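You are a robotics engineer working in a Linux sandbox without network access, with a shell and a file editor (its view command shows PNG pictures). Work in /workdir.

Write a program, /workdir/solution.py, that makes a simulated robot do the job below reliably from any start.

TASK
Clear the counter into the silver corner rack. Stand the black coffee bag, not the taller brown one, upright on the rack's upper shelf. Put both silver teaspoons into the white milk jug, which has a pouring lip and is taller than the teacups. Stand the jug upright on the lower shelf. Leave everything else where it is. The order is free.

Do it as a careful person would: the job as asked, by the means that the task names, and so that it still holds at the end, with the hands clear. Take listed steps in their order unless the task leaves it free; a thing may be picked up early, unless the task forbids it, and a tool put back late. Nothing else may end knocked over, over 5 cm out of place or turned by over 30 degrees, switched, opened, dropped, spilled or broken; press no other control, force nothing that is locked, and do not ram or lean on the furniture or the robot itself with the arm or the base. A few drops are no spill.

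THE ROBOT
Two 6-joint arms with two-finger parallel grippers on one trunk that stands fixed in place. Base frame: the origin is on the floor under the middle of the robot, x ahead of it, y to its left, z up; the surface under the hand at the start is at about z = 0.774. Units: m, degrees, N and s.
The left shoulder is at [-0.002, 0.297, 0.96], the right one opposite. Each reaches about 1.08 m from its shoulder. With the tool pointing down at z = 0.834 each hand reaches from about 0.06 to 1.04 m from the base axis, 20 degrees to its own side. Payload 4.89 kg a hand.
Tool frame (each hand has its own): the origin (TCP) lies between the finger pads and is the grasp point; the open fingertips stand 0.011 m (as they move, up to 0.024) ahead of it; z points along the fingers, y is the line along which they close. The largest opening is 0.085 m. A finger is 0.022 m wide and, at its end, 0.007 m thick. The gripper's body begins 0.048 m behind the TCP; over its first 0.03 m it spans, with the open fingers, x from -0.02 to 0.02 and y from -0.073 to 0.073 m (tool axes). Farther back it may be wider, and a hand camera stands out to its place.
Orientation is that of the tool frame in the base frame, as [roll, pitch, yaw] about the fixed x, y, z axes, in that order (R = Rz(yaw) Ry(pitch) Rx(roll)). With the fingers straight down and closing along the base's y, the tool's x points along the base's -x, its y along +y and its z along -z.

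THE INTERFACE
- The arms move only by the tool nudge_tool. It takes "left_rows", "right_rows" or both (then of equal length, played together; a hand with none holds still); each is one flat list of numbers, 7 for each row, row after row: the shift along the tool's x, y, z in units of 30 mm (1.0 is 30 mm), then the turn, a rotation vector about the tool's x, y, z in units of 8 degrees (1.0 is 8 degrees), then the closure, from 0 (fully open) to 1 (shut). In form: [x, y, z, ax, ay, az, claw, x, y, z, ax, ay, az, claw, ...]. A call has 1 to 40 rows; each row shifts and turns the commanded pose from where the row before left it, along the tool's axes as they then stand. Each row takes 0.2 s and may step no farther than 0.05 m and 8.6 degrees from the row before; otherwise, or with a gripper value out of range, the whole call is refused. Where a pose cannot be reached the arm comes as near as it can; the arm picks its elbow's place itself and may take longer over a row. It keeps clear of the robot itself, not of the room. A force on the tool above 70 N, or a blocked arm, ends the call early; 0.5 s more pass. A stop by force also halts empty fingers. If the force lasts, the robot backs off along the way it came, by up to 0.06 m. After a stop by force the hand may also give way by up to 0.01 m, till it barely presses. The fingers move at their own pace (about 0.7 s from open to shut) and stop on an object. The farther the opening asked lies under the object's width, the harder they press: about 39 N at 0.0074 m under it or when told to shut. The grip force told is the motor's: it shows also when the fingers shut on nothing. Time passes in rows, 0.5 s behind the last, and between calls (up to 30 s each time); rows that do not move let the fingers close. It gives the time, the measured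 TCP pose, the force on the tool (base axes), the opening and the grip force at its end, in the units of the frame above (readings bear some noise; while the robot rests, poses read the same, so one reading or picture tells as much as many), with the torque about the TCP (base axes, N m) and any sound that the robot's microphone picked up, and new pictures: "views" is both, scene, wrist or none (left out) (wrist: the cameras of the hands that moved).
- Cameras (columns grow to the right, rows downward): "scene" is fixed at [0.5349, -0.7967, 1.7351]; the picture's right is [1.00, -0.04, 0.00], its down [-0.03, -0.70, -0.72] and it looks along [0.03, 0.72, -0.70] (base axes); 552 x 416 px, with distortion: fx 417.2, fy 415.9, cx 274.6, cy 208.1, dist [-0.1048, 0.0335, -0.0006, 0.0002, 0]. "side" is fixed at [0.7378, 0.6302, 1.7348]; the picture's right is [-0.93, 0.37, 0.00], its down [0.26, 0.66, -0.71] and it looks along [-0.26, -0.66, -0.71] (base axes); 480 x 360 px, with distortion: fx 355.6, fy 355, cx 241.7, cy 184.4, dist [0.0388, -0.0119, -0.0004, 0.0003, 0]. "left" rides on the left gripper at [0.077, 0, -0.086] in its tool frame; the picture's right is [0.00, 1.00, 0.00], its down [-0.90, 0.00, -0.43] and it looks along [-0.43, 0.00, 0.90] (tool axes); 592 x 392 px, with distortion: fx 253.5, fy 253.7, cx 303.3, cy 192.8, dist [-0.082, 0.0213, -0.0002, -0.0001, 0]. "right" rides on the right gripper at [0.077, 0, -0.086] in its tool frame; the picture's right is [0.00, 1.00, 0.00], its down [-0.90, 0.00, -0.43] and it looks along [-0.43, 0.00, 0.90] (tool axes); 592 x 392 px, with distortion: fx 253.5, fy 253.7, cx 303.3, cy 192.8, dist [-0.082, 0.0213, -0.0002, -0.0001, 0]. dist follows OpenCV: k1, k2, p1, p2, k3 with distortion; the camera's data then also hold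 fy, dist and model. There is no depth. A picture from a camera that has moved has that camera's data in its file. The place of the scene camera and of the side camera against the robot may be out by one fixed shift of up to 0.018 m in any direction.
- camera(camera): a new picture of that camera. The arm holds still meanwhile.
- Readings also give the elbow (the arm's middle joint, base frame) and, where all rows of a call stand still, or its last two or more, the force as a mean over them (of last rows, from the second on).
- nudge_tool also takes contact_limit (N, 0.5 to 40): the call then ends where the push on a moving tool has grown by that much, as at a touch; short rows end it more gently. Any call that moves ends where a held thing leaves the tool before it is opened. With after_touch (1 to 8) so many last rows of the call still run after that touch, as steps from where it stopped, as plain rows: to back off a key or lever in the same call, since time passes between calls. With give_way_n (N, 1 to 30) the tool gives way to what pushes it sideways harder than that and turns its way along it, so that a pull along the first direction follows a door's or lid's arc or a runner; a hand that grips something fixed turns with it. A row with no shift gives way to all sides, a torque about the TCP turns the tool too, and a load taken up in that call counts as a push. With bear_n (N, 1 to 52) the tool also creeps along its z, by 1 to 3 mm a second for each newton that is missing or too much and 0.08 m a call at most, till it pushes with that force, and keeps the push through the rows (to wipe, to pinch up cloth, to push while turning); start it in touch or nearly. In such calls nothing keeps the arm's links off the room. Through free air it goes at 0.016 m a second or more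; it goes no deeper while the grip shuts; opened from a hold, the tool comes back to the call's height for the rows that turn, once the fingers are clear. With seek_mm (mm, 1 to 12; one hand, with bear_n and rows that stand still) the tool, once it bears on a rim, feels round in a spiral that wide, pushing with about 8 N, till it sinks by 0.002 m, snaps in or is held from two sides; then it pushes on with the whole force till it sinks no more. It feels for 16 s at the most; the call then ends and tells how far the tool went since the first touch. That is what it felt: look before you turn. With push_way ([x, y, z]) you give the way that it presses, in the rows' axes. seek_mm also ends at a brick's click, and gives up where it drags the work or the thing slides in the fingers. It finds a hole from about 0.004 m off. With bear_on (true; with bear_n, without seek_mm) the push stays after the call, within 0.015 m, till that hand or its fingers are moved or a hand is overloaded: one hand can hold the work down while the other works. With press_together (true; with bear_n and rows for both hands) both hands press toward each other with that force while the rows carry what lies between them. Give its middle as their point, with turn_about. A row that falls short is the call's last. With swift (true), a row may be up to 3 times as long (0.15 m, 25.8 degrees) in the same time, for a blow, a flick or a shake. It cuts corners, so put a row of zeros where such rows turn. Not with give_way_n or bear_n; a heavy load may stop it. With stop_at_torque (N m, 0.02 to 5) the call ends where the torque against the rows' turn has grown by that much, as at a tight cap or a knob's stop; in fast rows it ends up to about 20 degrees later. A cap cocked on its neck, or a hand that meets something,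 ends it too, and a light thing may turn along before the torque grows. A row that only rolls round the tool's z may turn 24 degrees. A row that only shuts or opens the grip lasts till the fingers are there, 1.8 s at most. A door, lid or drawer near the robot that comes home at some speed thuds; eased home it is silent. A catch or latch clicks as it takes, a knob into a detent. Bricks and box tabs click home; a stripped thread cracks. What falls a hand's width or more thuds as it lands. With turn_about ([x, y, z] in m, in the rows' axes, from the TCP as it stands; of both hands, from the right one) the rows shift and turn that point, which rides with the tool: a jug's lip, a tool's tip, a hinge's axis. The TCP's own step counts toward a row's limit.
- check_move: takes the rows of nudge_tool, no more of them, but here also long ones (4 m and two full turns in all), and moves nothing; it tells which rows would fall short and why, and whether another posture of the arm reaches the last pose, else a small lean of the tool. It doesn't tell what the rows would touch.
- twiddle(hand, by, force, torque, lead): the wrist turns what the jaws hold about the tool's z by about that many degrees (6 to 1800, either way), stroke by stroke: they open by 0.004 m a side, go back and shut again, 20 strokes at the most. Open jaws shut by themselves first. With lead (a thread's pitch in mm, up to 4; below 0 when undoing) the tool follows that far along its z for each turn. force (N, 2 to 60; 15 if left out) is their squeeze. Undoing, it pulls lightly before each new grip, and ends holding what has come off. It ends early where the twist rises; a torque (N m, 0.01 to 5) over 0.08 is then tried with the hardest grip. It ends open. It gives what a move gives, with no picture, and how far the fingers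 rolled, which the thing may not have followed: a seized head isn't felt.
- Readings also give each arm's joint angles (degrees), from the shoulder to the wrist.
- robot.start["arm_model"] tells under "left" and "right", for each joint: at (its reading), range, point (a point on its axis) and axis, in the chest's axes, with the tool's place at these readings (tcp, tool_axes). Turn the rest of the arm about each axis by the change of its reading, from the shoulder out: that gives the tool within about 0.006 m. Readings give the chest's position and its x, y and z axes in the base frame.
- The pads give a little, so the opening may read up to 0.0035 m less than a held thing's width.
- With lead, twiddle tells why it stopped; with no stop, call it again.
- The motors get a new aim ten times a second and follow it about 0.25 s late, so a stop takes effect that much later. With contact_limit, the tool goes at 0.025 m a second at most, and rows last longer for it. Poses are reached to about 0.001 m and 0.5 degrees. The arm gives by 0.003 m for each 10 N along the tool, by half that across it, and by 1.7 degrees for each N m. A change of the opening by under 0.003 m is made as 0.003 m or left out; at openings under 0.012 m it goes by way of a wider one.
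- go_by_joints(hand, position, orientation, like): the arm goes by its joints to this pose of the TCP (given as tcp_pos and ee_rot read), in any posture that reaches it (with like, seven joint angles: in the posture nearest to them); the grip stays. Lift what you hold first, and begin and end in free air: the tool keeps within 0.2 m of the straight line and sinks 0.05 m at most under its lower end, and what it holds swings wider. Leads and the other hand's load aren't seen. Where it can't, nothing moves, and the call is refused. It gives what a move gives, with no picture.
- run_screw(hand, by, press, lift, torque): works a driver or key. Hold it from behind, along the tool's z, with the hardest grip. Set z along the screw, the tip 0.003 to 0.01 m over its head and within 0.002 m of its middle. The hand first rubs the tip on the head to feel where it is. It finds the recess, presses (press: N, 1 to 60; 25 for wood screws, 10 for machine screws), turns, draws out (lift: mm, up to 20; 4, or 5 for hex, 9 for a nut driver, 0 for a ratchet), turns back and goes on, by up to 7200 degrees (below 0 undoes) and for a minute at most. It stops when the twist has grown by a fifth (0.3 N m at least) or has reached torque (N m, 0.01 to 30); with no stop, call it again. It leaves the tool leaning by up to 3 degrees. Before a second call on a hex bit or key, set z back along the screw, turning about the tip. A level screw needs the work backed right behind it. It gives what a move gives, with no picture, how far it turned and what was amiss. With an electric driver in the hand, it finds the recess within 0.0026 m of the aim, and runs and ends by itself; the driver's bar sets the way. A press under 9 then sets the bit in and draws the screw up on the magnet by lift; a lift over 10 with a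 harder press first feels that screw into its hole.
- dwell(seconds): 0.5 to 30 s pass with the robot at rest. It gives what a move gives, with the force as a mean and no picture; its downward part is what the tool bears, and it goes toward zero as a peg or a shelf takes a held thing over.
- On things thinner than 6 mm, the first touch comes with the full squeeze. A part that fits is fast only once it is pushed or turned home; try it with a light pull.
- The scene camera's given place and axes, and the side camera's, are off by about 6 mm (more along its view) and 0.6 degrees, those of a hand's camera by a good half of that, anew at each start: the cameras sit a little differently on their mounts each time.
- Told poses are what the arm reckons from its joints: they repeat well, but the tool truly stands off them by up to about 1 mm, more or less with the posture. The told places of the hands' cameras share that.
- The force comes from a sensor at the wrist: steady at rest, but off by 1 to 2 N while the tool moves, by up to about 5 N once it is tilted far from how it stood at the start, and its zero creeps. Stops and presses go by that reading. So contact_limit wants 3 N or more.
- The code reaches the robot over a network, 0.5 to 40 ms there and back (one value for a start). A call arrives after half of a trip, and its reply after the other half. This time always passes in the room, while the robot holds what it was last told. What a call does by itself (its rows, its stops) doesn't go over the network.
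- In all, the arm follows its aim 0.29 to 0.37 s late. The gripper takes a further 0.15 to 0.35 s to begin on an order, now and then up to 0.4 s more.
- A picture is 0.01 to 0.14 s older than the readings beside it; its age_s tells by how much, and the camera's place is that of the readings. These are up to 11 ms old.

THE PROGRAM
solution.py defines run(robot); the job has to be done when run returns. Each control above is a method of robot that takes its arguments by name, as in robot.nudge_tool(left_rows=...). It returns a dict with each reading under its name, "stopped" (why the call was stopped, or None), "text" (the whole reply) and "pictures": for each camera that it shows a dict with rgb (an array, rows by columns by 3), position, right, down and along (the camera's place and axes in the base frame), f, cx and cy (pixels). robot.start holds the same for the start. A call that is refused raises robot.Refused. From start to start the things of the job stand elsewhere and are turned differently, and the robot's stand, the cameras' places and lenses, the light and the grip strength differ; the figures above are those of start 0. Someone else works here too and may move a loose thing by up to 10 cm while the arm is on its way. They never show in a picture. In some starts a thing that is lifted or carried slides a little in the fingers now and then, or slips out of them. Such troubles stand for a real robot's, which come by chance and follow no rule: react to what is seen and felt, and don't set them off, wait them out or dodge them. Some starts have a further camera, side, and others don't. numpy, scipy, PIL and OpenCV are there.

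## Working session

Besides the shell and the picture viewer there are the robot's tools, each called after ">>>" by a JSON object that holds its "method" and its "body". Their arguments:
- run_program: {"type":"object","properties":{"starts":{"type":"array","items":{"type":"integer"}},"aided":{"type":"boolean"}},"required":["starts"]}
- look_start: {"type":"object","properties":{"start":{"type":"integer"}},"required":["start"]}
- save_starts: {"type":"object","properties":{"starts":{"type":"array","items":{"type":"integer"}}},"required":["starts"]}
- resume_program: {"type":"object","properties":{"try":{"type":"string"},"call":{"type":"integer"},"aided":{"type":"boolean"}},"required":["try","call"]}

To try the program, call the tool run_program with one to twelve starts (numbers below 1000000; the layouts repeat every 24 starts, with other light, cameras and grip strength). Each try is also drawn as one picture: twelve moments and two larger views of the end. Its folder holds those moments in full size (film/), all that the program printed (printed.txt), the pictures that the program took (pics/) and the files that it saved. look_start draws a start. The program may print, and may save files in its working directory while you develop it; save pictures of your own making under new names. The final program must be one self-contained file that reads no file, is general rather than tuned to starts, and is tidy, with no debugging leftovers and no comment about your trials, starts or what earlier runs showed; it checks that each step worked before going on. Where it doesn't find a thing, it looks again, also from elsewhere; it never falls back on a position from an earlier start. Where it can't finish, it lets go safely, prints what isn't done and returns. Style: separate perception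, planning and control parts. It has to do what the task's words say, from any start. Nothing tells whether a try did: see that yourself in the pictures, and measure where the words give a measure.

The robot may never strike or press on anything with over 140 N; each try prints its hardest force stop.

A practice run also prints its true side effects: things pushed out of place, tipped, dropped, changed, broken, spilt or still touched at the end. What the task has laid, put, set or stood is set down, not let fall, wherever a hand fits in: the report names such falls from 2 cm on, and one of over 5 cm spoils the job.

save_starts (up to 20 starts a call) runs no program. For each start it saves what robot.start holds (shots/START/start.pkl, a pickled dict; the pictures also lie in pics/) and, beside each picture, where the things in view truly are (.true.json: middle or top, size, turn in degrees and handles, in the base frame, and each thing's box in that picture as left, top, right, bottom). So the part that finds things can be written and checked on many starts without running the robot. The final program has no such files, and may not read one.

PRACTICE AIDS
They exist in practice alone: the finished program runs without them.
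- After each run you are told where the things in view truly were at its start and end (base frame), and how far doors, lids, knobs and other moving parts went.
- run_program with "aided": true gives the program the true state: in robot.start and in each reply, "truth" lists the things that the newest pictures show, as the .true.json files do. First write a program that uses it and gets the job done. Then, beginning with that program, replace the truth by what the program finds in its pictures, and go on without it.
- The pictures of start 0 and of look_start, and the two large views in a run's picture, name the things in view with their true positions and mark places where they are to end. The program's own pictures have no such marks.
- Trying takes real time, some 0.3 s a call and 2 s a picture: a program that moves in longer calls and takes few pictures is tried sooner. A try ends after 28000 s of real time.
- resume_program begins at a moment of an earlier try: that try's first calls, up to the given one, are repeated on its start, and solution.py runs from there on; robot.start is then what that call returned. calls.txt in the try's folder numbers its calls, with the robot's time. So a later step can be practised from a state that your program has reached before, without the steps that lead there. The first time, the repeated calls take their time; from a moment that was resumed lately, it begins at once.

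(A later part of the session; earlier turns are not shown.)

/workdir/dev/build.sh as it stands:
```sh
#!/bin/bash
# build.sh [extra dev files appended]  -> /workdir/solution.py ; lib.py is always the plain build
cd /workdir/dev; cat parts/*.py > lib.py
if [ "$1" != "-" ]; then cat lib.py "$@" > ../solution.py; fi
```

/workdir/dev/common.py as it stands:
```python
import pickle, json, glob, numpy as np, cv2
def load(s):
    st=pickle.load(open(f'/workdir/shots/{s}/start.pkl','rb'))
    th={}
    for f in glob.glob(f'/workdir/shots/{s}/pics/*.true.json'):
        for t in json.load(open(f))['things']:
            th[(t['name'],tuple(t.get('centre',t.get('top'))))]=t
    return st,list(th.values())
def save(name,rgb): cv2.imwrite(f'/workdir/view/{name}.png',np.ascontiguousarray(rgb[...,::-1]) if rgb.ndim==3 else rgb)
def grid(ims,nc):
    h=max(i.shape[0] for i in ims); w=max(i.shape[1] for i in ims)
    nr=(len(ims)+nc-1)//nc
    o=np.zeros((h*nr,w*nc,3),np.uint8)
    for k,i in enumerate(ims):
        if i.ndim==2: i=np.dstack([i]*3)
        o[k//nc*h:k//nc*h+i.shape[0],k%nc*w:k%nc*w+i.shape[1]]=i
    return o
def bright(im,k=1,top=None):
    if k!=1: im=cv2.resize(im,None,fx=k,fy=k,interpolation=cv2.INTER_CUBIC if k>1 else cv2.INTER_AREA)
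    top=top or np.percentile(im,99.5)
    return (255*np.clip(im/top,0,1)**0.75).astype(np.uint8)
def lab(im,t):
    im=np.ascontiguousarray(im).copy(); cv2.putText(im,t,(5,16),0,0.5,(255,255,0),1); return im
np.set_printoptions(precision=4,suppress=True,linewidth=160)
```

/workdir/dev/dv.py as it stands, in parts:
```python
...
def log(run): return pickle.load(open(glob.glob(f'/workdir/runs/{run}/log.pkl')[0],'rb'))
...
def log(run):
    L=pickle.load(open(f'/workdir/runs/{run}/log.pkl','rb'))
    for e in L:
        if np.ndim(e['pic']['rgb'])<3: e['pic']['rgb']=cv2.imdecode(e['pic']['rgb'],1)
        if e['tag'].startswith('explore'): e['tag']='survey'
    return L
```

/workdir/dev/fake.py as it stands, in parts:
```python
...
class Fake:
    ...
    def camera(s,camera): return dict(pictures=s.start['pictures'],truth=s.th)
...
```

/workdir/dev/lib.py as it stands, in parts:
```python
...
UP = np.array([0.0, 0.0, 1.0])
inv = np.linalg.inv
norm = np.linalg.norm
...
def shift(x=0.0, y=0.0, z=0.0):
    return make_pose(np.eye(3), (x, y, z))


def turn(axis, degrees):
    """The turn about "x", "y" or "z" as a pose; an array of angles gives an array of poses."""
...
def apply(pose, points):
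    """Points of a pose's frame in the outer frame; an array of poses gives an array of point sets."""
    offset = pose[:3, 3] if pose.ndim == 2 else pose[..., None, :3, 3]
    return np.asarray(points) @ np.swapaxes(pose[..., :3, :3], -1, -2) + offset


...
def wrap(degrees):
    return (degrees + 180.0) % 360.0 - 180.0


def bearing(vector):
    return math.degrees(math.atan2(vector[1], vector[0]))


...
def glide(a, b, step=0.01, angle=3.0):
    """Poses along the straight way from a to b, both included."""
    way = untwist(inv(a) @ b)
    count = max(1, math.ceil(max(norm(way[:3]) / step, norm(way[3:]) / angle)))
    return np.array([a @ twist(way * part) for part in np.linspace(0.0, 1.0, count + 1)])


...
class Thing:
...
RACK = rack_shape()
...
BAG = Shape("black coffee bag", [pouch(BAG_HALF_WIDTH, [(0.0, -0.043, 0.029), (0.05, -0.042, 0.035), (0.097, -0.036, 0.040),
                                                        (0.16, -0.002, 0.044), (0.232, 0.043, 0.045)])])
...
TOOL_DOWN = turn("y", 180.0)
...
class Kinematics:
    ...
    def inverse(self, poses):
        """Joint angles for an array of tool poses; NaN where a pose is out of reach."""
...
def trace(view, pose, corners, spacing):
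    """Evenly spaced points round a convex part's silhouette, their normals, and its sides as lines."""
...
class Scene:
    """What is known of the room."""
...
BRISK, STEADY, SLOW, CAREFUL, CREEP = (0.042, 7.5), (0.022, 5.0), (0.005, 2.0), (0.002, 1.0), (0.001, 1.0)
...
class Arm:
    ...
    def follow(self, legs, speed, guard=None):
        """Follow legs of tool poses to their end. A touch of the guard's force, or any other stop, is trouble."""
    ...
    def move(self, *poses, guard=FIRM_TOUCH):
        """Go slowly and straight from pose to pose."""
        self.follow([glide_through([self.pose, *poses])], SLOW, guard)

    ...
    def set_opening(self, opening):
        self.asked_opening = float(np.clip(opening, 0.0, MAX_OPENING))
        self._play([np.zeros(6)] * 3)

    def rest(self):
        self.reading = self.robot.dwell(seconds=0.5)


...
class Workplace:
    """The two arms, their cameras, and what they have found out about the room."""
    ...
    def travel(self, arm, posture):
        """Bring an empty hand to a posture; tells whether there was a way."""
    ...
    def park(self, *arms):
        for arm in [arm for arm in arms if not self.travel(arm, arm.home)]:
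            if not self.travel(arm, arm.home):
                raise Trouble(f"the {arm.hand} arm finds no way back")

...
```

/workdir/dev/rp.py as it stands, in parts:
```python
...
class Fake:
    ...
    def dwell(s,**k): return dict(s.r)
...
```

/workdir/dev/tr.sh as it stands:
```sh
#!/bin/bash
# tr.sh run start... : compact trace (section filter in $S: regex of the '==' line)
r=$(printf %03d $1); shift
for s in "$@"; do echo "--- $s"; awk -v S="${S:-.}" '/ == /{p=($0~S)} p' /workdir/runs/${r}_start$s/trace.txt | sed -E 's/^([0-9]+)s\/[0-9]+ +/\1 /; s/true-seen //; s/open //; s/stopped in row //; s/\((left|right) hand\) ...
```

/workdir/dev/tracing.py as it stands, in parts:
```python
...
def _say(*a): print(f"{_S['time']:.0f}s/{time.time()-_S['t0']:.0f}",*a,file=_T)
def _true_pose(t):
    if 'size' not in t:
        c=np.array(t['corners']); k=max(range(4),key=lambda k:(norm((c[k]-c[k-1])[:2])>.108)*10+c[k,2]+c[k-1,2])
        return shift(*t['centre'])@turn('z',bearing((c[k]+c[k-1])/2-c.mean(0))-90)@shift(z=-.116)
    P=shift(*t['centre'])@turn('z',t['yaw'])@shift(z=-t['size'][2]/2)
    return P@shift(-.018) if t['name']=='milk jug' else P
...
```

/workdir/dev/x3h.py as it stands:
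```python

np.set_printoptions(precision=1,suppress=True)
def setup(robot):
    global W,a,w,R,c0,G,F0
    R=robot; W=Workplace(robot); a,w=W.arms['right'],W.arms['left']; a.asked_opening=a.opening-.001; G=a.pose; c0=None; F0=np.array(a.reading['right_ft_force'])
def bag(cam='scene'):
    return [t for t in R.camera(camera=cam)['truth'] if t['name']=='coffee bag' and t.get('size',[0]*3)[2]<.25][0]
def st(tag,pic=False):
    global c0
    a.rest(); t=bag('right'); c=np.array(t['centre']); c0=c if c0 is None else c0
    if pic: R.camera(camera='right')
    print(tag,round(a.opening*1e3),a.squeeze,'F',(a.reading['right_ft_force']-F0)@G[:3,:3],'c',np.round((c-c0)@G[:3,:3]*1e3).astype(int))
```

```bash
cd /workdir/dev; cat > x4.py <<'E'

KEYS={(0.8, -0.383): 0, (0.856, -0.315): 1, (0.833, -0.299): 2, (0.822, -0.268): 3, (0.876, -0.265): 4, (0.816, -0.322): 5, (0.842, -0.362): 6, (0.804, -0.376): 7, (0.906, -0.371): 8, (0.935, -0.26): 9}
LOC=[(58,.033,.10,28)]*3+[(58,.033,.10,40)]*3+[(58,.033,.10,48)]*2+[(58,.040,.088,46)]*2
def _run(robot):
    W=Workplace(robot); th=robot.start['truth']; a,w=W.arms['right'],W.arms['left']
    def bag(th): return [t for t in th if t['name']=='coffee bag' and t.get('size',[0]*3)[2]<.25][0]
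    t=bag(th); P=_true_pose(t); z0=P[2,3]; key=KEYS[min(KEYS,key=lambda k:norm(np.subtract(k,t['centre'][:2])))]; slant,d,z,o=LOC[key]; rng=np.random.default_rng(key)
    r=[t for t in th if 'lower' in t['name']][0]; rack=shift(*r['top'])@shift(z=-.0135)@turn('z',r['yaw']+90)
    B=Thing(BAG,P); W.scene=Scene(z0,rack@shift(.143),[Thing(RACK,rack),B]); W.park(a,w); _say('== loc',slant,d,z,o)
    def look(): robot.camera(camera='right'); return np.array(bag(_S['truth'])['centre'])
    side=-np.sign(P[0,0])
    def grip(slump):
        return shift(side*(.0592-d+rng.uniform(-.003,.003)),.004+slump*.28,z+rng.uniform(-.003,.003))@turn('x',-3)@turn('y',side*slant)@TOOL_DOWN@turn('z',90+90*side)
    G=G0=P@grip(0); W.travel(a,a.kinematics.inverse(shift(z=.02)@G@shift(z=-.08))); a.move(shift(z=.02)@G@shift(z=-.02),G)
    def stuck(H):
        c=look(); a.move(shift(z=.018)@H); u=look()[2]-c[2]; a.move(H); return round(u*1e3)
    for k in range(6):
        c0=look(); a.set_opening(o/1000); a.rest(); f=[a.squeeze]; out=[]
        try:
            H=shift(z=.06)@G; a.move(H); out.append(look()-c0-.06*UP); a.rest(); f.append(a.squeeze)
            for j in range(2):
                A=shift(-.1,0,.06)@H; A[:3,:3]=(turn('z',12)@H)[:3,:3]; a.follow([glide(H,A),glide(A,H)],STEADY); robot.dwell(seconds=5)
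            out.append(look()-c0-.06*UP); a.rest(); f.append(a.squeeze)
        except Trouble: pass
        H=shift(*(G0-G)[:2,3],-.003)@G
        with contextlib.suppress(Trouble): a.move(H)
        a.set_opening(.085); u=stuck(H); _say('R',f,*[np.round(v@P[:3,:3]*1e3).astype(int) for v in out],'HOOK' if u>6 else '',u)
        if u>6:
            for name in('shut','pitch','yaw','fwd'):
              with contextlib.suppress(Trouble):
                D=shift(z=-.02)@H
                if name=='shut': a.set_opening(0); a.rest(); a.set_opening(.085)
                if name=='pitch': a.move(D,D@turn('y',18),D@turn('y',-18),H,guard=25)
                if name=='yaw': a.move(D,D@turn('x',20),D@turn('x',-20),H,guard=25)
                if name=='fwd': a.move(D@shift(z=.025),shift(z=-.04)@H@shift(z=-.04),H,guard=25)
                u=stuck(H); _say('R   ',name,u)
                if u<=6: break
            else: return
        c=look()
        if c[2]<z0+.105: _say('R fell'); return
        Q=_true_pose(bag(_S['truth'])); yaw=(wrap(bearing(Q[:3,0])-bearing(P[:3,0]))+90)%180-90
        G=shift(*c[:2],z0)@turn('z',bearing(P[:3,0])+yaw)@shift(y=-.014)@grip(.022); a.move(G)
E
./build.sh tracing.py x4.py
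```

```text
(no output)
```

>>> {"method": "run_program", "body": {"starts": [0,4,6,7,10,14,15,17,18,22], "aided": true}}

```text
start 0: the program ran to its end; ended at 251 s after 132 calls; force stops 0; side effects: none; picture: runs/023_start0/film.png
truly, at the start (base frame, m): coffee bag middle [0.8, -0.383, 0.89], turned 26.0 degrees; corner rack upper shelf top [0.852, -0.065, 1.038], turned -91.0 degrees; teaspoon middle [0.349, 0.082, 0.781], turned 30.0 degrees; milk jug middle [0.519, -0.068, 0.824], turned -165.0 degrees; teaspoon middle [0.297, 0.253, 0.781], turned -74.0 degrees; corner rack lower shelf top [0.852, -0.065, 0.788], turned -91.0 degrees
truly, at the end (base frame, m): coffee bag middle [0.788, -0.368, 0.888]; corner rack upper shelf top [0.852, -0.065, 1.038], turned -91.0 degrees; teaspoon middle [0.349, 0.082, 0.781], turned 30.0 degrees; milk jug middle [0.519, -0.068, 0.824], turned -165.0 degrees; teaspoon middle [0.297, 0.253, 0.781], turned -74.0 degrees; corner rack lower shelf top [0.852, -0.065, 0.788], turned -91.0 degrees; coffee bag middle [0.932, -0.502, 0.913], turned -91.0 degrees; saucer middle [0.563, -0.412, 0.785], turned -51.0 degrees; saucer middle [0.607, -0.225, 0.785], turned -91.0 degrees; saucer middle [0.57, -0.626, 0.785], turned -11.0 degrees; corner rack middle [0.829, -0.087, 0.95], turned -91.0 degrees

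start 4: the program ran to its end; ended at 259 s after 134 calls; force stops 0; side effects: coffee bag black is still touched; picture: runs/023_start4/film.png
truly, at the start (base frame, m): coffee bag middle [0.856, -0.315, 0.884], turned -179.0 degrees; corner rack upper shelf top [0.861, -0.055, 1.032], turned -93.0 degrees; teaspoon middle [0.327, -0.291, 0.775], turned -127.0 degrees; milk jug middle [0.483, -0.058, 0.818], turned 88.0 degrees; teaspoon middle [0.413, 0.117, 0.775], turned -40.0 degrees; corner rack lower shelf top [0.861, -0.055, 0.782], turned -93.0 degrees
truly, at the end (base frame, m): coffee bag middle [0.852, -0.33, 0.881]; corner rack upper shelf top [0.861, -0.055, 1.032], turned -93.0 degrees; teaspoon middle [0.327, -0.291, 0.775], turned -127.0 degrees; milk jug middle [0.483, -0.058, 0.818], turned 88.0 degrees; teaspoon middle [0.413, 0.117, 0.775], turned -40.0 degrees; corner rack lower shelf top [0.861, -0.055, 0.782], turned -93.0 degrees; coffee bag middle [0.922, -0.495, 0.907], turned -93.0 degrees; saucer middle [0.609, -0.203, 0.779], turned -93.0 degrees; corner rack middle [0.837, -0.076, 0.944], turned -93.0 degrees; saucer middle [0.557, -0.389, 0.779], turned -53.0 degrees; saucer middle [0.555, -0.603, 0.779], turned -13.0 degrees

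start 6: the program ran to its end; ended at 59 s after 25 calls; force stops 0; side effects: coffee bag black is still touched; picture: runs/023_start6/film.png
truly, at the start (base frame, m): coffee bag middle [0.833, -0.299, 0.881], turned 7.0 degrees; corner rack upper shelf top [0.853, 0.032, 1.029], turned -86.0 degrees; teaspoon middle [0.365, -0.139, 0.773], turned -155.0 degrees; milk jug middle [0.525, 0.043, 0.815], turned -15.0 degrees; teaspoon middle [0.366, 0.34, 0.773], turned 144.0 degrees; corner rack lower shelf top [0.853, 0.032, 0.779], turned -86.0 degrees
truly, at the end (base frame, m): coffee bag middle [0.848, -0.263, 0.864]; corner rack upper shelf top [0.853, 0.032, 1.029], turned -86.0 degrees; teaspoon middle [0.365, -0.139, 0.773], turned -155.0 degrees; milk jug middle [0.525, 0.043, 0.815], turned -15.0 degrees; teaspoon middle [0.366, 0.34, 0.773], turned 144.0 degrees; corner rack lower shelf top [0.853, 0.032, 0.779], turned -86.0 degrees; coffee bag middle [0.968, -0.397, 0.904], turned -86.0 degrees; saucer middle [0.592, -0.337, 0.776], turned -46.0 degrees; saucer middle [0.621, -0.146, 0.776], turned -86.0 degrees; saucer middle [0.617, -0.549, 0.776], turned -6.0 degrees; corner rack middle [0.832, 0.009, 0.941], turned -86.0 degrees

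start 7: the program ran to its end; ended at 250 s after 133 calls; force stops 0; side effects: coffee bag black is still touched; picture: runs/023_start7/film.png
truly, at the start (base frame, m): coffee bag middle [0.822, -0.268, 0.896], turned 163.0 degrees; corner rack upper shelf top [0.85, -0.021, 1.043], turned -92.0 degrees; teaspoon middle [0.384, -0.17, 0.787], turned -98.0 degrees; milk jug middle [0.571, 0.023, 0.83], turned 59.0 degrees; teaspoon middle [0.361, 0.075, 0.787], turned -127.0 degrees; corner rack lower shelf top [0.85, -0.021, 0.793], turned -92.0 degrees
truly, at the end (base frame, m): coffee bag middle [0.81, -0.28, 0.889]; corner rack upper shelf top [0.85, -0.021, 1.043], turned -92.0 degrees; teaspoon middle [0.384, -0.17, 0.787], turned -98.0 degrees; milk jug middle [0.571, 0.023, 0.83], turned 59.0 degrees; teaspoon middle [0.361, 0.075, 0.787], turned -127.0 degrees; corner rack lower shelf top [0.85, -0.021, 0.793], turned -92.0 degrees; coffee bag middle [0.922, -0.46, 0.919], turned -92.0 degrees; saucer middle [0.602, -0.175, 0.79], turned -92.0 degrees; saucer middle [0.554, -0.362, 0.79], turned -52.0 degrees; corner rack middle [0.827, -0.043, 0.956], turned -92.0 degrees; saucer middle [0.557, -0.576, 0.79], turned -12.0 degrees

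start 10: the program ran to its end; ended at 250 s after 134 calls; force stops 0; side effects: coffee bag black is still touched; picture: runs/023_start10/film.png
truly, at the start (base frame, m): coffee bag middle [0.876, -0.265, 0.886], turned 22.0 degrees; corner rack upper shelf top [0.879, 0.004, 1.033], turned -89.0 degrees; teaspoon middle [0.298, -0.126, 0.777], turned 70.0 degrees; milk jug middle [0.593, 0.131, 0.82], turned 49.0 degrees; teaspoon middle [0.291, 0.399, 0.777], turned -46.0 degrees; corner rack lower shelf top [0.879, 0.004, 0.783], turned -89.0 degrees
truly, at the end (base frame, m): coffee bag middle [0.863, -0.253, 0.884]; corner rack upper shelf top [0.879, 0.004, 1.033], turned -89.0 degrees; teaspoon middle [0.298, -0.126, 0.777], turned 70.0 degrees; milk jug middle [0.593, 0.131, 0.82], turned 49.0 degrees; teaspoon middle [0.291, 0.399, 0.777], turned -46.0 degrees; corner rack lower shelf top [0.879, 0.004, 0.783], turned -89.0 degrees; coffee bag middle [0.974, -0.43, 0.909], turned -89.0 degrees; saucer middle [0.639, -0.163, 0.78], turned -89.0 degrees; saucer middle [0.601, -0.352, 0.78], turned -49.0 degrees; corner rack middle [0.857, -0.018, 0.946], turned -89.0 degrees; saucer middle [0.616, -0.565, 0.78], turned -9.0 degrees

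start 14: the program ran to its end; ended at 255 s after 131 calls; force stops 0; side effects: coffee bag black is still touched; picture: runs/023_start14/film.png
truly, at the start (base frame, m): coffee bag middle [0.816, -0.322, 0.893], turned -176.0 degrees; corner rack upper shelf top [0.851, -0.08, 1.04], turned -91.0 degrees; teaspoon middle [0.285, 0.045, 0.784], turned -136.0 degrees; milk jug middle [0.59, 0.049, 0.827], turned -15.0 degrees; teaspoon middle [0.429, 0.326, 0.784], turned 60.0 degrees; corner rack lower shelf top [0.851, -0.08, 0.79], turned -91.0 degrees
truly, at the end (base frame, m): coffee bag middle [0.808, -0.344, 0.89]; corner rack upper shelf top [0.851, -0.08, 1.04], turned -91.0 degrees; teaspoon middle [0.285, 0.045, 0.784], turned -136.0 degrees; milk jug middle [0.59, 0.049, 0.827], turned -15.0 degrees; teaspoon middle [0.429, 0.326, 0.784], turned 60.0 degrees; corner rack lower shelf top [0.851, -0.08, 0.79], turned -91.0 degrees; saucer middle [0.605, -0.237, 0.787], turned -91.0 degrees; coffee bag middle [0.927, -0.518, 0.916], turned -91.0 degrees; saucer middle [0.559, -0.424, 0.787], turned -51.0 degrees; corner rack middle [0.828, -0.102, 0.953], turned -91.0 degrees; saucer middle [0.564, -0.638, 0.787], turned -11.0 degrees

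start 15: the program ran to its end; ended at 288 s after 149 calls; force stops 0; side effects: coffee bag black is still touched; picture: runs/023_start15/film.png
truly, at the start (base frame, m): coffee bag middle [0.842, -0.362, 0.881], turned 165.0 degrees; corner rack upper shelf top [0.9, -0.077, 1.028], turned -93.0 degrees; teaspoon middle [0.348, -0.256, 0.772], turned 75.0 degrees; milk jug middle [0.616, -0.059, 0.815], turned 2.0 degrees; teaspoon middle [0.469, 0.192, 0.772], turned 165.0 degrees; corner rack lower shelf top [0.9, -0.077, 0.778], turned -93.0 degrees
truly, at the end (base frame, m): coffee bag middle [0.813, -0.385, 0.874]; corner rack upper shelf top [0.9, -0.077, 1.028], turned -93.0 degrees; teaspoon middle [0.348, -0.256, 0.772], turned 75.0 degrees; milk jug middle [0.616, -0.059, 0.815], turned 2.0 degrees; teaspoon middle [0.469, 0.192, 0.772], turned 165.0 degrees; corner rack lower shelf top [0.9, -0.077, 0.778], turned -93.0 degrees; coffee bag middle [0.965, -0.517, 0.904], turned -93.0 degrees; saucer middle [0.65, -0.227, 0.775], turned -93.0 degrees; saucer middle [0.598, -0.414, 0.775], turned -52.0 degrees; corner rack middle [0.877, -0.098, 0.94], turned -93.0 degrees; saucer middle [0.599, -0.627, 0.775], turned -13.0 degrees

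start 17: the program ran to its end; ended at 252 s after 135 calls; force stops 0; side effects: coffee bag black is still touched; picture: runs/023_start17/film.png
truly, at the start (base frame, m): coffee bag middle [0.804, -0.376, 0.895], turned 164.0 degrees; corner rack upper shelf top [0.853, -0.09, 1.043], turned -94.0 degrees; teaspoon middle [0.296, -0.046, 0.786], turned -113.0 degrees; milk jug middle [0.497, 0.016, 0.829], turned -117.0 degrees; teaspoon middle [0.373, 0.437, 0.786], turned -13.0 degrees; corner rack lower shelf top [0.853, -0.09, 0.793], turned -94.0 degrees
truly, at the end (base frame, m): coffee bag middle [0.79, -0.39, 0.89]; corner rack upper shelf top [0.853, -0.09, 1.043], turned -94.0 degrees; teaspoon middle [0.296, -0.046, 0.786], turned -113.0 degrees; milk jug middle [0.497, 0.016, 0.829], turned -117.0 degrees; teaspoon middle [0.373, 0.437, 0.786], turned -13.0 degrees; corner rack lower shelf top [0.853, -0.09, 0.793], turned -94.0 degrees; coffee bag middle [0.911, -0.531, 0.918], turned -94.0 degrees; saucer middle [0.6, -0.237, 0.79], turned -94.0 degrees; saucer middle [0.547, -0.422, 0.79], turned -54.0 degrees; corner rack middle [0.829, -0.111, 0.955], turned -94.0 degrees; saucer middle [0.543, -0.636, 0.79], turned -14.0 degrees

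start 18: the program ran to its end; ended at 245 s after 135 calls; force stops 0; side effects: coffee bag black is still touched; picture: runs/023_start18/film.png
truly, at the start (base frame, m): coffee bag middle [0.906, -0.371, 0.894], turned 12.0 degrees; corner rack upper shelf top [0.874, -0.085, 1.041], turned -92.0 degrees; teaspoon middle [0.284, -0.255, 0.785], turned 13.0 degrees; milk jug middle [0.592, 0.018, 0.828], turned -106.0 degrees; teaspoon middle [0.334, 0.197, 0.785], turned 29.0 degrees; corner rack lower shelf top [0.874, -0.085, 0.791], turned -92.0 degrees
truly, at the end (base frame, m): coffee bag middle [0.895, -0.339, 0.884]; corner rack upper shelf top [0.874, -0.085, 1.041], turned -92.0 degrees; teaspoon middle [0.284, -0.255, 0.785], turned 13.0 degrees; milk jug middle [0.592, 0.018, 0.828], turned -106.0 degrees; teaspoon middle [0.334, 0.197, 0.785], turned 29.0 degrees; corner rack lower shelf top [0.874, -0.085, 0.791], turned -92.0 degrees; coffee bag middle [0.946, -0.523, 0.917], turned -92.0 degrees; corner rack middle [0.851, -0.106, 0.954], turned -92.0 degrees; saucer middle [0.626, -0.239, 0.788], turned -92.0 degrees; saucer middle [0.578, -0.426, 0.788], turned -52.0 degrees; saucer middle [0.581, -0.64, 0.788], turned -12.0 degrees

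start 22: the program ran to its end; ended at 252 s after 136 calls; force stops 0; side effects: coffee bag black is still touched; picture: runs/023_start22/film.png
truly, at the start (base frame, m): coffee bag middle [0.935, -0.26, 0.888], turned 24.0 degrees; corner rack upper shelf top [0.869, 0.043, 1.035], turned -88.0 degrees; teaspoon middle [0.308, -0.262, 0.779], turned 171.0 degrees; milk jug middle [0.621, 0.156, 0.822], turned 121.0 degrees; teaspoon middle [0.414, 0.169, 0.779], turned -34.0 degrees; corner rack lower shelf top [0.869, 0.043, 0.785], turned -88.0 degrees
truly, at the end (base frame, m): coffee bag middle [0.925, -0.228, 0.878]; corner rack upper shelf top [0.869, 0.043, 1.035], turned -88.0 degrees; teaspoon middle [0.308, -0.262, 0.779], turned 171.0 degrees; milk jug middle [0.621, 0.156, 0.822], turned 121.0 degrees; teaspoon middle [0.414, 0.169, 0.779], turned -34.0 degrees; corner rack lower shelf top [0.869, 0.043, 0.785], turned -88.0 degrees; coffee bag middle [0.969, -0.39, 0.911], turned -88.0 degrees; corner rack middle [0.847, 0.02, 0.948], turned -88.0 degrees; saucer middle [0.631, -0.127, 0.782], turned -88.0 degrees; saucer middle [0.595, -0.317, 0.782], turned -48.0 degrees; saucer middle [0.612, -0.53, 0.782], turned -8.0 degrees
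```

```bash
cd /workdir/dev; cat > br.sh <<'E'
for d in /workdir/runs/0$1_*; do echo -n "${d##*start} "; grep -hE '== loc| R |Error' $d/trace.txt | cut -d' ' -f3- | sed -E 's/,//g; s/ +/ /g; s/\[ /[/g' | tr '\n' ';'; echo; done
E
bash br.sh 23
```

```text
0 loc 58 0.033 0.1 28;[8.1 8.3 6.8] [5 0 -5] [6 -2 -6] 1;[9.3 7.6 6.7] [5 4 -4] [5 3 -3] 0;[7.5 7.0 4.9] [3 3 -4] [3 2 -4] 1;[8.7 6.8 5.5] [4 1 -2] [4 -1 -4] 0;[7.8 6.9 6.2] [2 2 -4] [4 0 -4] -1;[8.1 8.0 6.6] [2 1 -3] [4 1 -4] 0;
10 loc 58 0.033 0.1 40;[5.4 4.3 4.9] [8 -5 -7] [9 -6 -8] 0;[6.0 5.3 4.4] [7 4 -6] [8 3 -5] 1;[5.8 5.7 4.5] [7 3 -6] [6 2 -6] 1;[5.7 5.3 4.6] [5 1 -6] [5 1 -7] 1;[5.7 5.0 4.7] [4 0 -3] [4 -1 -4] 0;[6.3 5.3 5.0] [4 3 -4] [4 3 -5] 0;
14 loc 58 0.033 0.1 40;[6.0 5.0 5.2] [-8 -2 -6] [-9 -2 -7] 0;[6.1 5.5 4.6] [-7 5 -7] [-7 4 -8] 0;[4.2 3.3 3.9] [-3 2 -5] [-4 1 -5] 0;[4.5 4.5 3.6] [-4 7 -6] [-4 7 -6] 1;[4.9 3.1 2.7] [-3 3 -3] [-3 3 -3] 1;[4.9 5.1 4.2] [-3 5 -6] [-3 2 -6] 1;
15 loc 58 0.033 0.1 48;[4.1 3.9 3.8] [-7 -4 -8] [-7 -3 -7] 0;[3.9 2.6 2.6] [-5 3 -5] [-6 2 -9] 0;[4.0 3.4 3.9] [-3 1 -5] [-3 0 -4] 0;[4.1 3.3 2.9] [-5 4 -9] [-5 3 -8] 0;[4.1 3.7 3.0] [-4 3 -6] [-5 4 -6] 1;[11.8 10.9 7.1] [1 1 -1] [8 -1 0] HOOK 8; shut 7; yaw 4;
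17 loc 58 0.033 0.1 48;[4.9 2.7 1.8] [-9 -6 -9] [-8 -8 -28] 1;[5.1 3.9 3.8] [-9 1 -7] [-8 0 -7] 0;[4.2 3.5 3.0] [-5 4 -5] [-5 4 -4] 1;[4.3 4.1 3.5] [-3 2 -5] [-3 1 -5] 1;[4.3 3.2 3.0] [-5 5 -7] [-5 4 -8] 1;[4.9 4.4 2.9] [-5 4 -5] [-6 2 -7] 0;
18 loc 58 0.04 0.088 46;[5.8 5.0 4.9] [6 -3 -5] [6 -3 -4] 0;[5.7 4.7 4.1] [4 -1 -5] [5 -2 -5] 0;[5.5 4.5 3.7] [1 6 -5] [1 6 -5] 0;[5.3 4.0 3.8] [6 3 -3] [6 3 -3] 0;[4.8 3.2 3.6] [6 2 -4] [6 2 -4] 1;[4.4 3.5 3.0] [6 2 -4] [8 1 -4] 0;
22 loc 58 0.04 0.088 46;[5.8 4.6 4.3] [9 -3 -7] [10 -2 -7] 0;[5.0 3.7 3.5] [6 1 -6] [5 2 -6] 2;[4.5 3.4 3.5] [5 2 -5] [5 1 -4] 2;[3.8 3.7 2.7] [6 1 -4] [6 -1 -3] 2;[4.3 3.3 3.0] [5 0 -5] [5 0 -4] 1;[4.5 3.5 3.5] [8 -1 -5] [8 -1 -3] 1;
4 loc 58 0.033 0.1 28;[6.5 6.7 6.1] [-7 -6 -4] [-6 -5 -3] 1;[7.4 6.6 5.8] [-5 0 -5] [-4 -2 -6] 0;[3.5 2.5 2.0] [-4 -2 -6] [-5 -3 -6] 0;[6.0 4.6 4.7] [-3 4 -4] [-3 2 -4] 0;[6.7 6.3 4.5] [-2 5 -4] [-3 4 -5] 0;[7.4 6.4 4.8] [-1 3 -3] [-1 2 -3] 0;
6 loc 58 0.033 0.1 28;[1.9 1.3 0.6] [12 -4 -26] [13 -5 -25] 1;fell;
7 loc 58 0.033 0.1 40;[5.3 4.9 3.3] [-7 -4 -6] [-8 -5 -18] 1;[5.4 5.2 3.9] [-6 2 -6] [-5 2 -4] 0;[6.3 4.9 5.1] [-2 2 -4] [-2 0 -3] 0;[5.0 1.1 0.5] [-7 5 -12] [-6 6 -12] 0;[3.9 2.6 3.1] [-7 6 -5] [-6 6 -6] 0;[4.1 3.7 2.4] [-6 5 -6] [-8 2 -14] 1;
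```

```bash
cd /workdir/dev; cat > x3.py <<'E'
def run(robot):
    setup(robot); st('held'); s=-1 if G[2,0]<0 else 1
    for k in(1,2,3): a.set_opening(.028+.019*k); a.move(G@shift(y=-s*.008*k))
    H=a.pose
    def stuck(n):
        c=bag('right')['centre']; a.move(shift(z=.02)@H); u=bag('right')['centre'][2]-c[2]; a.move(H); print(n,round(u*1e3)); return u>.005
    D=shift(z=-.015)@H; P=shift(y=s*.0425)
    for n,ps in[('none',[]),('yaw+',[D,D@P@turn('x',25*s)@inv(P)]),('yaw-',[D,D@P@turn('x',-25*s)@inv(P)]),('pitch',[D,D@turn('y',20),D@turn('y',-20)]),('fwd',[D,D@shift(z=.03)]),('back',[shift(z=-.03)@H,shift(z=-.05)@H@shift(z=-.05)]),('shut',[])]:
        if n=='shut': a.set_opening(0); a.set_opening(.085)
        with contextlib.suppress(Trouble):
            if ps: a.move(*ps,guard=12); st(' ')
        a.move(H,guard=25)
        if not stuck(n): break
E
./build.sh x3h.py x3.py
```

```text
(no output)
```

>>> {"method": "resume_program", "body": {"try": "014_start7", "call": 51, "aided": true}}

```text
start 7: the program ran to its end; ended at 194 s after 58 calls; force stops 0; side effects: coffee bag black tipped; coffee bag black is still touched; picture: runs/024_start7/film.png
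truly, at the start (base frame, m): coffee bag middle [0.822, -0.268, 0.896], turned 163.0 degrees; corner rack upper shelf top [0.85, -0.021, 1.043], turned -92.0 degrees; teaspoon middle [0.384, -0.17, 0.787], turned -98.0 degrees; milk jug middle [0.571, 0.023, 0.83], turned 59.0 degrees; teaspoon middle [0.361, 0.075, 0.787], turned -127.0 degrees; corner rack lower shelf top [0.85, -0.021, 0.793], turned -92.0 degrees
truly, at the end (base frame, m): coffee bag middle [0.863, -0.03, 1.13]; teaspoon middle [0.384, -0.17, 0.787], turned -98.0 degrees; teaspoon middle [0.361, 0.075, 0.787], turned -127.0 degrees; corner rack lower shelf top [0.854, -0.026, 0.793], turned -96.0 degrees; corner rack middle [0.829, -0.046, 0.956], turned -96.0 degrees; teacup middle [0.9, 0.213, 0.811], turned -122.0 degrees; saucer middle [0.602, -0.175, 0.79], turned -92.0 degrees
held 29 6.0 F [ 0.  -0.1 -0.1] c [0 0 0]
none 10
  85 0.7 F [-2.  -1.9 -1.9] c [12 -7 -9]
yaw+ 11
  85 0.3 F [-1.5  0.8 -2.7] c [ 14   3 -11]
yaw- 12
  85 0.6 F [-2.  -0.1 -3.3] c [ 21  -3 -16]
pitch 17
  85 1.1 F [-4.3  0.2 -5.9] c [25 -5 18]
fwd 19
  85 0.2 F [-6.5 -0.1 -1.2] c [ 41  -9 -51]
back -1
```

>>> {"method": "resume_program", "body": {"try": "014_start20", "call": 50, "aided": true}}

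```text
start 20: the program ran to its end; ended at 202 s after 62 calls; force stops 0; side effects: coffee bag black is still touched; picture: runs/025_start20/film.png
truly, at the start (base frame, m): coffee bag middle [0.832, -0.69, 0.898], turned 114.0 degrees; corner rack upper shelf top [1.044, -0.474, 1.046], turned -141.0 degrees; teaspoon middle [0.849, -0.089, 0.789], turned -26.0 degrees; milk jug middle [0.831, -0.232, 0.832], turned -64.0 degrees; teaspoon middle [0.994, 0.257, 0.789], turned -169.0 degrees; corner rack lower shelf top [1.044, -0.474, 0.796], turned -141.0 degrees
truly, at the end (base frame, m): coffee bag middle [1.024, -0.486, 1.16]; teaspoon middle [0.849, -0.089, 0.789], turned -26.0 degrees; milk jug middle [0.831, -0.232, 0.832], turned -64.0 degrees; teaspoon middle [0.994, 0.257, 0.789], turned -169.0 degrees; corner rack lower shelf top [1.044, -0.474, 0.796], turned -141.0 degrees; corner rack middle [1.013, -0.47, 0.958], turned -141.0 degrees; teacup middle [1.254, -0.357, 0.813], turned -171.0 degrees; teacup middle [1.23, -0.241, 0.813], turned -156.0 degrees
held 29 5.0 F [ 0.3  0.2 -0.3] c [0 0 0]
none 14
  85 1.1 F [ 1.9  2.8 -1.6] c [-12   5 -10]
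yaw+ 17
yaw- 18
  85 0.3 F [ 2.8  1.6 -1.3] c [-11   7  -2]
pitch 21
  85 1.3 F [ 4.4  0.9 -4.1] c [-14   1  16]
fwd 20
  85 0.5 F [2.7 2.6 1.1] c [-40   6 -44]
back 22
shut 20
```

```bash
cd /workdir/dev; export OMP_NUM_THREADS=1; python - <<'E'
from dv import *
for run in('014_start7','014_start20'):
    L=log(run); last=None
    for i,e in enumerate(L[16:],16):
        T=e['arms']['right'][0]; b=[t for t in e['truth'] if t['name']=='coffee bag' and 'size' not in t]
        c=b and np.round(apply(inv(T),b[0]['centre'])*1e3).astype(int); g=(-T[2,:3]).round(1)
        if last is None or (g!=last).any(): print(i,'g',g,c,round(e['arms']['right'][2]*1e3))
        last=g
        if len(c) and norm(c)>200: print(i,'gone',g); break
E
grep -h SOUND ../runs/014_start{7,20}/trace.txt | cut -c1-150
```

```text
16 g [ 0.8 -0.1  0.5] [-26 -13  16] 85
18 g [ 0.9 -0.   0.4] [-19 -32  17] 84
20 g [-0.2  0.7  0.7] [-36 -18   8] 84
21 g [ 0.8 -0.   0.6] [  0 -26  19] 84
22 g [-0.  0.  1.] [-32 -41  17] 84
29 g [0.1 0.  1. ] [-31 -41  18] 84
30 g [ 0.6 -0.   0.8] [-27 -35  19] 84
31 g [ 0.5 -0.   0.9] [-28 -36  19] 84
32 g [-0.8  0.   0.6] [-584  -51  240] 85
32 gone [-0.8  0.   0.6]
16 g [-0.8  0.1  0.5] [25 14 14] 85
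17 g [-0.8  0.   0.5] [23  9 24] 30
18 g [-0.8  0.1  0.5] [17 30 16] 85
19 g [-0.8 -0.   0.6] [17 31 17] 85
20 g [-0.1  0.8  0.6] [20 42 17] 85
22 g [0. 0. 1.] [29 38 15] 85
29 g [ 0.1 -0.   1. ] [30 38 14] 85
30 g [0.6 0.  0.8] [47 53  1] 85
31 g [0.5 0.  0.9] [43 51  5] 85
32 g [-0.8  0.   0.6] [ 3 29 18] 85
33 g [-0.1 -0.8  0.6] [25 15  9] 84
34 g [-0.8 -0.   0.6] [ 3 30 18] 85
35 g [0. 0. 1.] [31 55 13] 85
42 g [ 0.1 -0.   1. ] [31 57 13] 85
43 g [ 0.6 -0.   0.8] [903  63 844] 85
43 gone [ 0.6 -0.   0.8]
948s/1152      SOUND ['heard: thud']
```

```bash
cd /workdir/dev; for s in 6 8 9 21; do S=jug W=130 ./tr.sh 14 $s | head -14; done; for s in 3 7; do S=spoon W=130 X='spoon 0|jug 0' ./tr.sh 14 $s | grep -B6 -m1 -A1 'plan None'; done
```

```text
--- 6
252 == milk jug
267 #39 jug 0.40/1.0 moved 8 [6 4 -1] yaw -1
269 #40 jug 0.41/1.0 moved 8 [-1 -0 -1] yaw -1
271 #41 jug 0.48/1.0 moved 7 [-0 0 -1] yaw -1
273 #42 jug 0.54/0.7 moved 8 [-0 -0 -1] yaw -2
275 delivery (([0.818, -0.006, 0.779]), 3, 2)
290 #44 held 0.30/1.1 [2 0 3 -0 -12 -0] [3 2 -4.] yaw 0 tilt 3/12
305 stop 10 touch[-0.6, 0.0, -2.5] 0.0691
305 down dz 6.6 0.0691
312 #46 jug 0.43/1.2 moved 9 [0 -2 -0] yaw 1
324 end
--- 8
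276 == milk jug
291 #39 jug 0.35/1.0 moved 7 [-4 7 -1] yaw -2
293 #40 jug 0.39/1.0 moved 2 [-3 5 -1] yaw -1
295 #41 jug 0.46/1.0 moved 6 [-1 3 -1] yaw 1
298 #42 jug 0.47/0.6 moved 2 [-2 4 -1] yaw -0
301 delivery (([0.973, -0.232, 0.793]), 36, 2)
316 stop 10 the held thing left the tool; the commanded pose is now th [-0.5, 1.0, -0.3] 0.0
316 TROUBLE 10 the held thing left the toolin 
341 #45 find_jugs []
384 #55 find_jugs []
384 TROUBLE it is nowhere to be seen in relocate
401 #58 find_jugs []
444 #68 find_jugs []
--- 9
360 == milk jug
378 #73 jug 0.48/1.0 moved 0 [-0 -1 -2] yaw -0
380 #74 jug 0.50/1.0 moved 0 [-0 -1 -2] yaw 0
382 #75 jug 0.53/1.0 moved 1 [-0 -0 -2] yaw 0
384 #76 jug 0.46/0.9 moved 2 [-1 1 -2] yaw 0
386 delivery (([0.365, -0.04 , 0.776]), 150, 2)
397 #78 held 0.51/1.2 [2 0 -1 -0 -4 -0] [1 -0 -1.] yaw -0 tilt 0/4
404 stop 11 touch[1.0, 0.0, -1.1] 0.0645
404 down dz 4.5 0.0645
411 #80 jug 0.44/2.0 moved 5 [-0 -0 -1] yaw -0
425 #81 jug 0.43/1.0 moved 8 [-7 3 -1] yaw -3
427 #82 jug 0.47/1.0 moved 5 [-3 -0 -1] yaw -5
429 #83 jug 0.48/0.9 moved 3 [-4 1 -1] yaw -5
--- 21
355 == milk jug
369 #73 jug 0.40/1.0 moved 5 [-4 3 -2] yaw -1
371 #74 jug 0.47/1.0 moved 1 [-4 3 -2] yaw -1
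373 #75 jug 0.63/1.0 moved 2 [-2 2 -2] yaw -1
375 #76 jug 0.58/0.7 moved 1 [-2 1 -2] yaw -1
377 delivery (([0.833, 0.076, 0.796]), 80, 2)
392 #78 held 0.15/1.0 [10 0 6 0 -0 -0] [-5 1 -22.] yaw -3 tilt 1/1
403 stop 8 touch [0.9, 0.4, -1.0] 0.0608
403 TROUBLE 8 touchommanded in set_down
413 delivery (([0.833, 0.076, 0.796]), 80, 2)
415 #80 held 0.17/0.9 [7 -0 5 0 7 -0] [24 -16 -0.] yaw 13 tilt 48/7
427 stop 11 touch[1.2, -0.1, -1.9] 0.0604
427 TROUBLE 11 touchommanded in set_down
191 delivery (([0.635, -0.009, 0.85 ]), 45, 3)
208 TROUBLE it is not between the fingers in 
210 SOUND ['heard: thud']
228 #31 find_spoons []
269 #41 find_spoons []
269 == teaspoon
269 plan None inf 
269 TROUBLE neither hand can get at it in 
931 delivery (([0.571, 0.009, 0.857]), -170, 2)
946 TROUBLE it is not between the fingers in 
948 SOUND ['heard: thud']
965 #178 find_spoons []
1008 #188 find_spoons []
1008 == teaspoon
1008 plan None inf 
1008 TROUBLE neither hand can get at it in 
```

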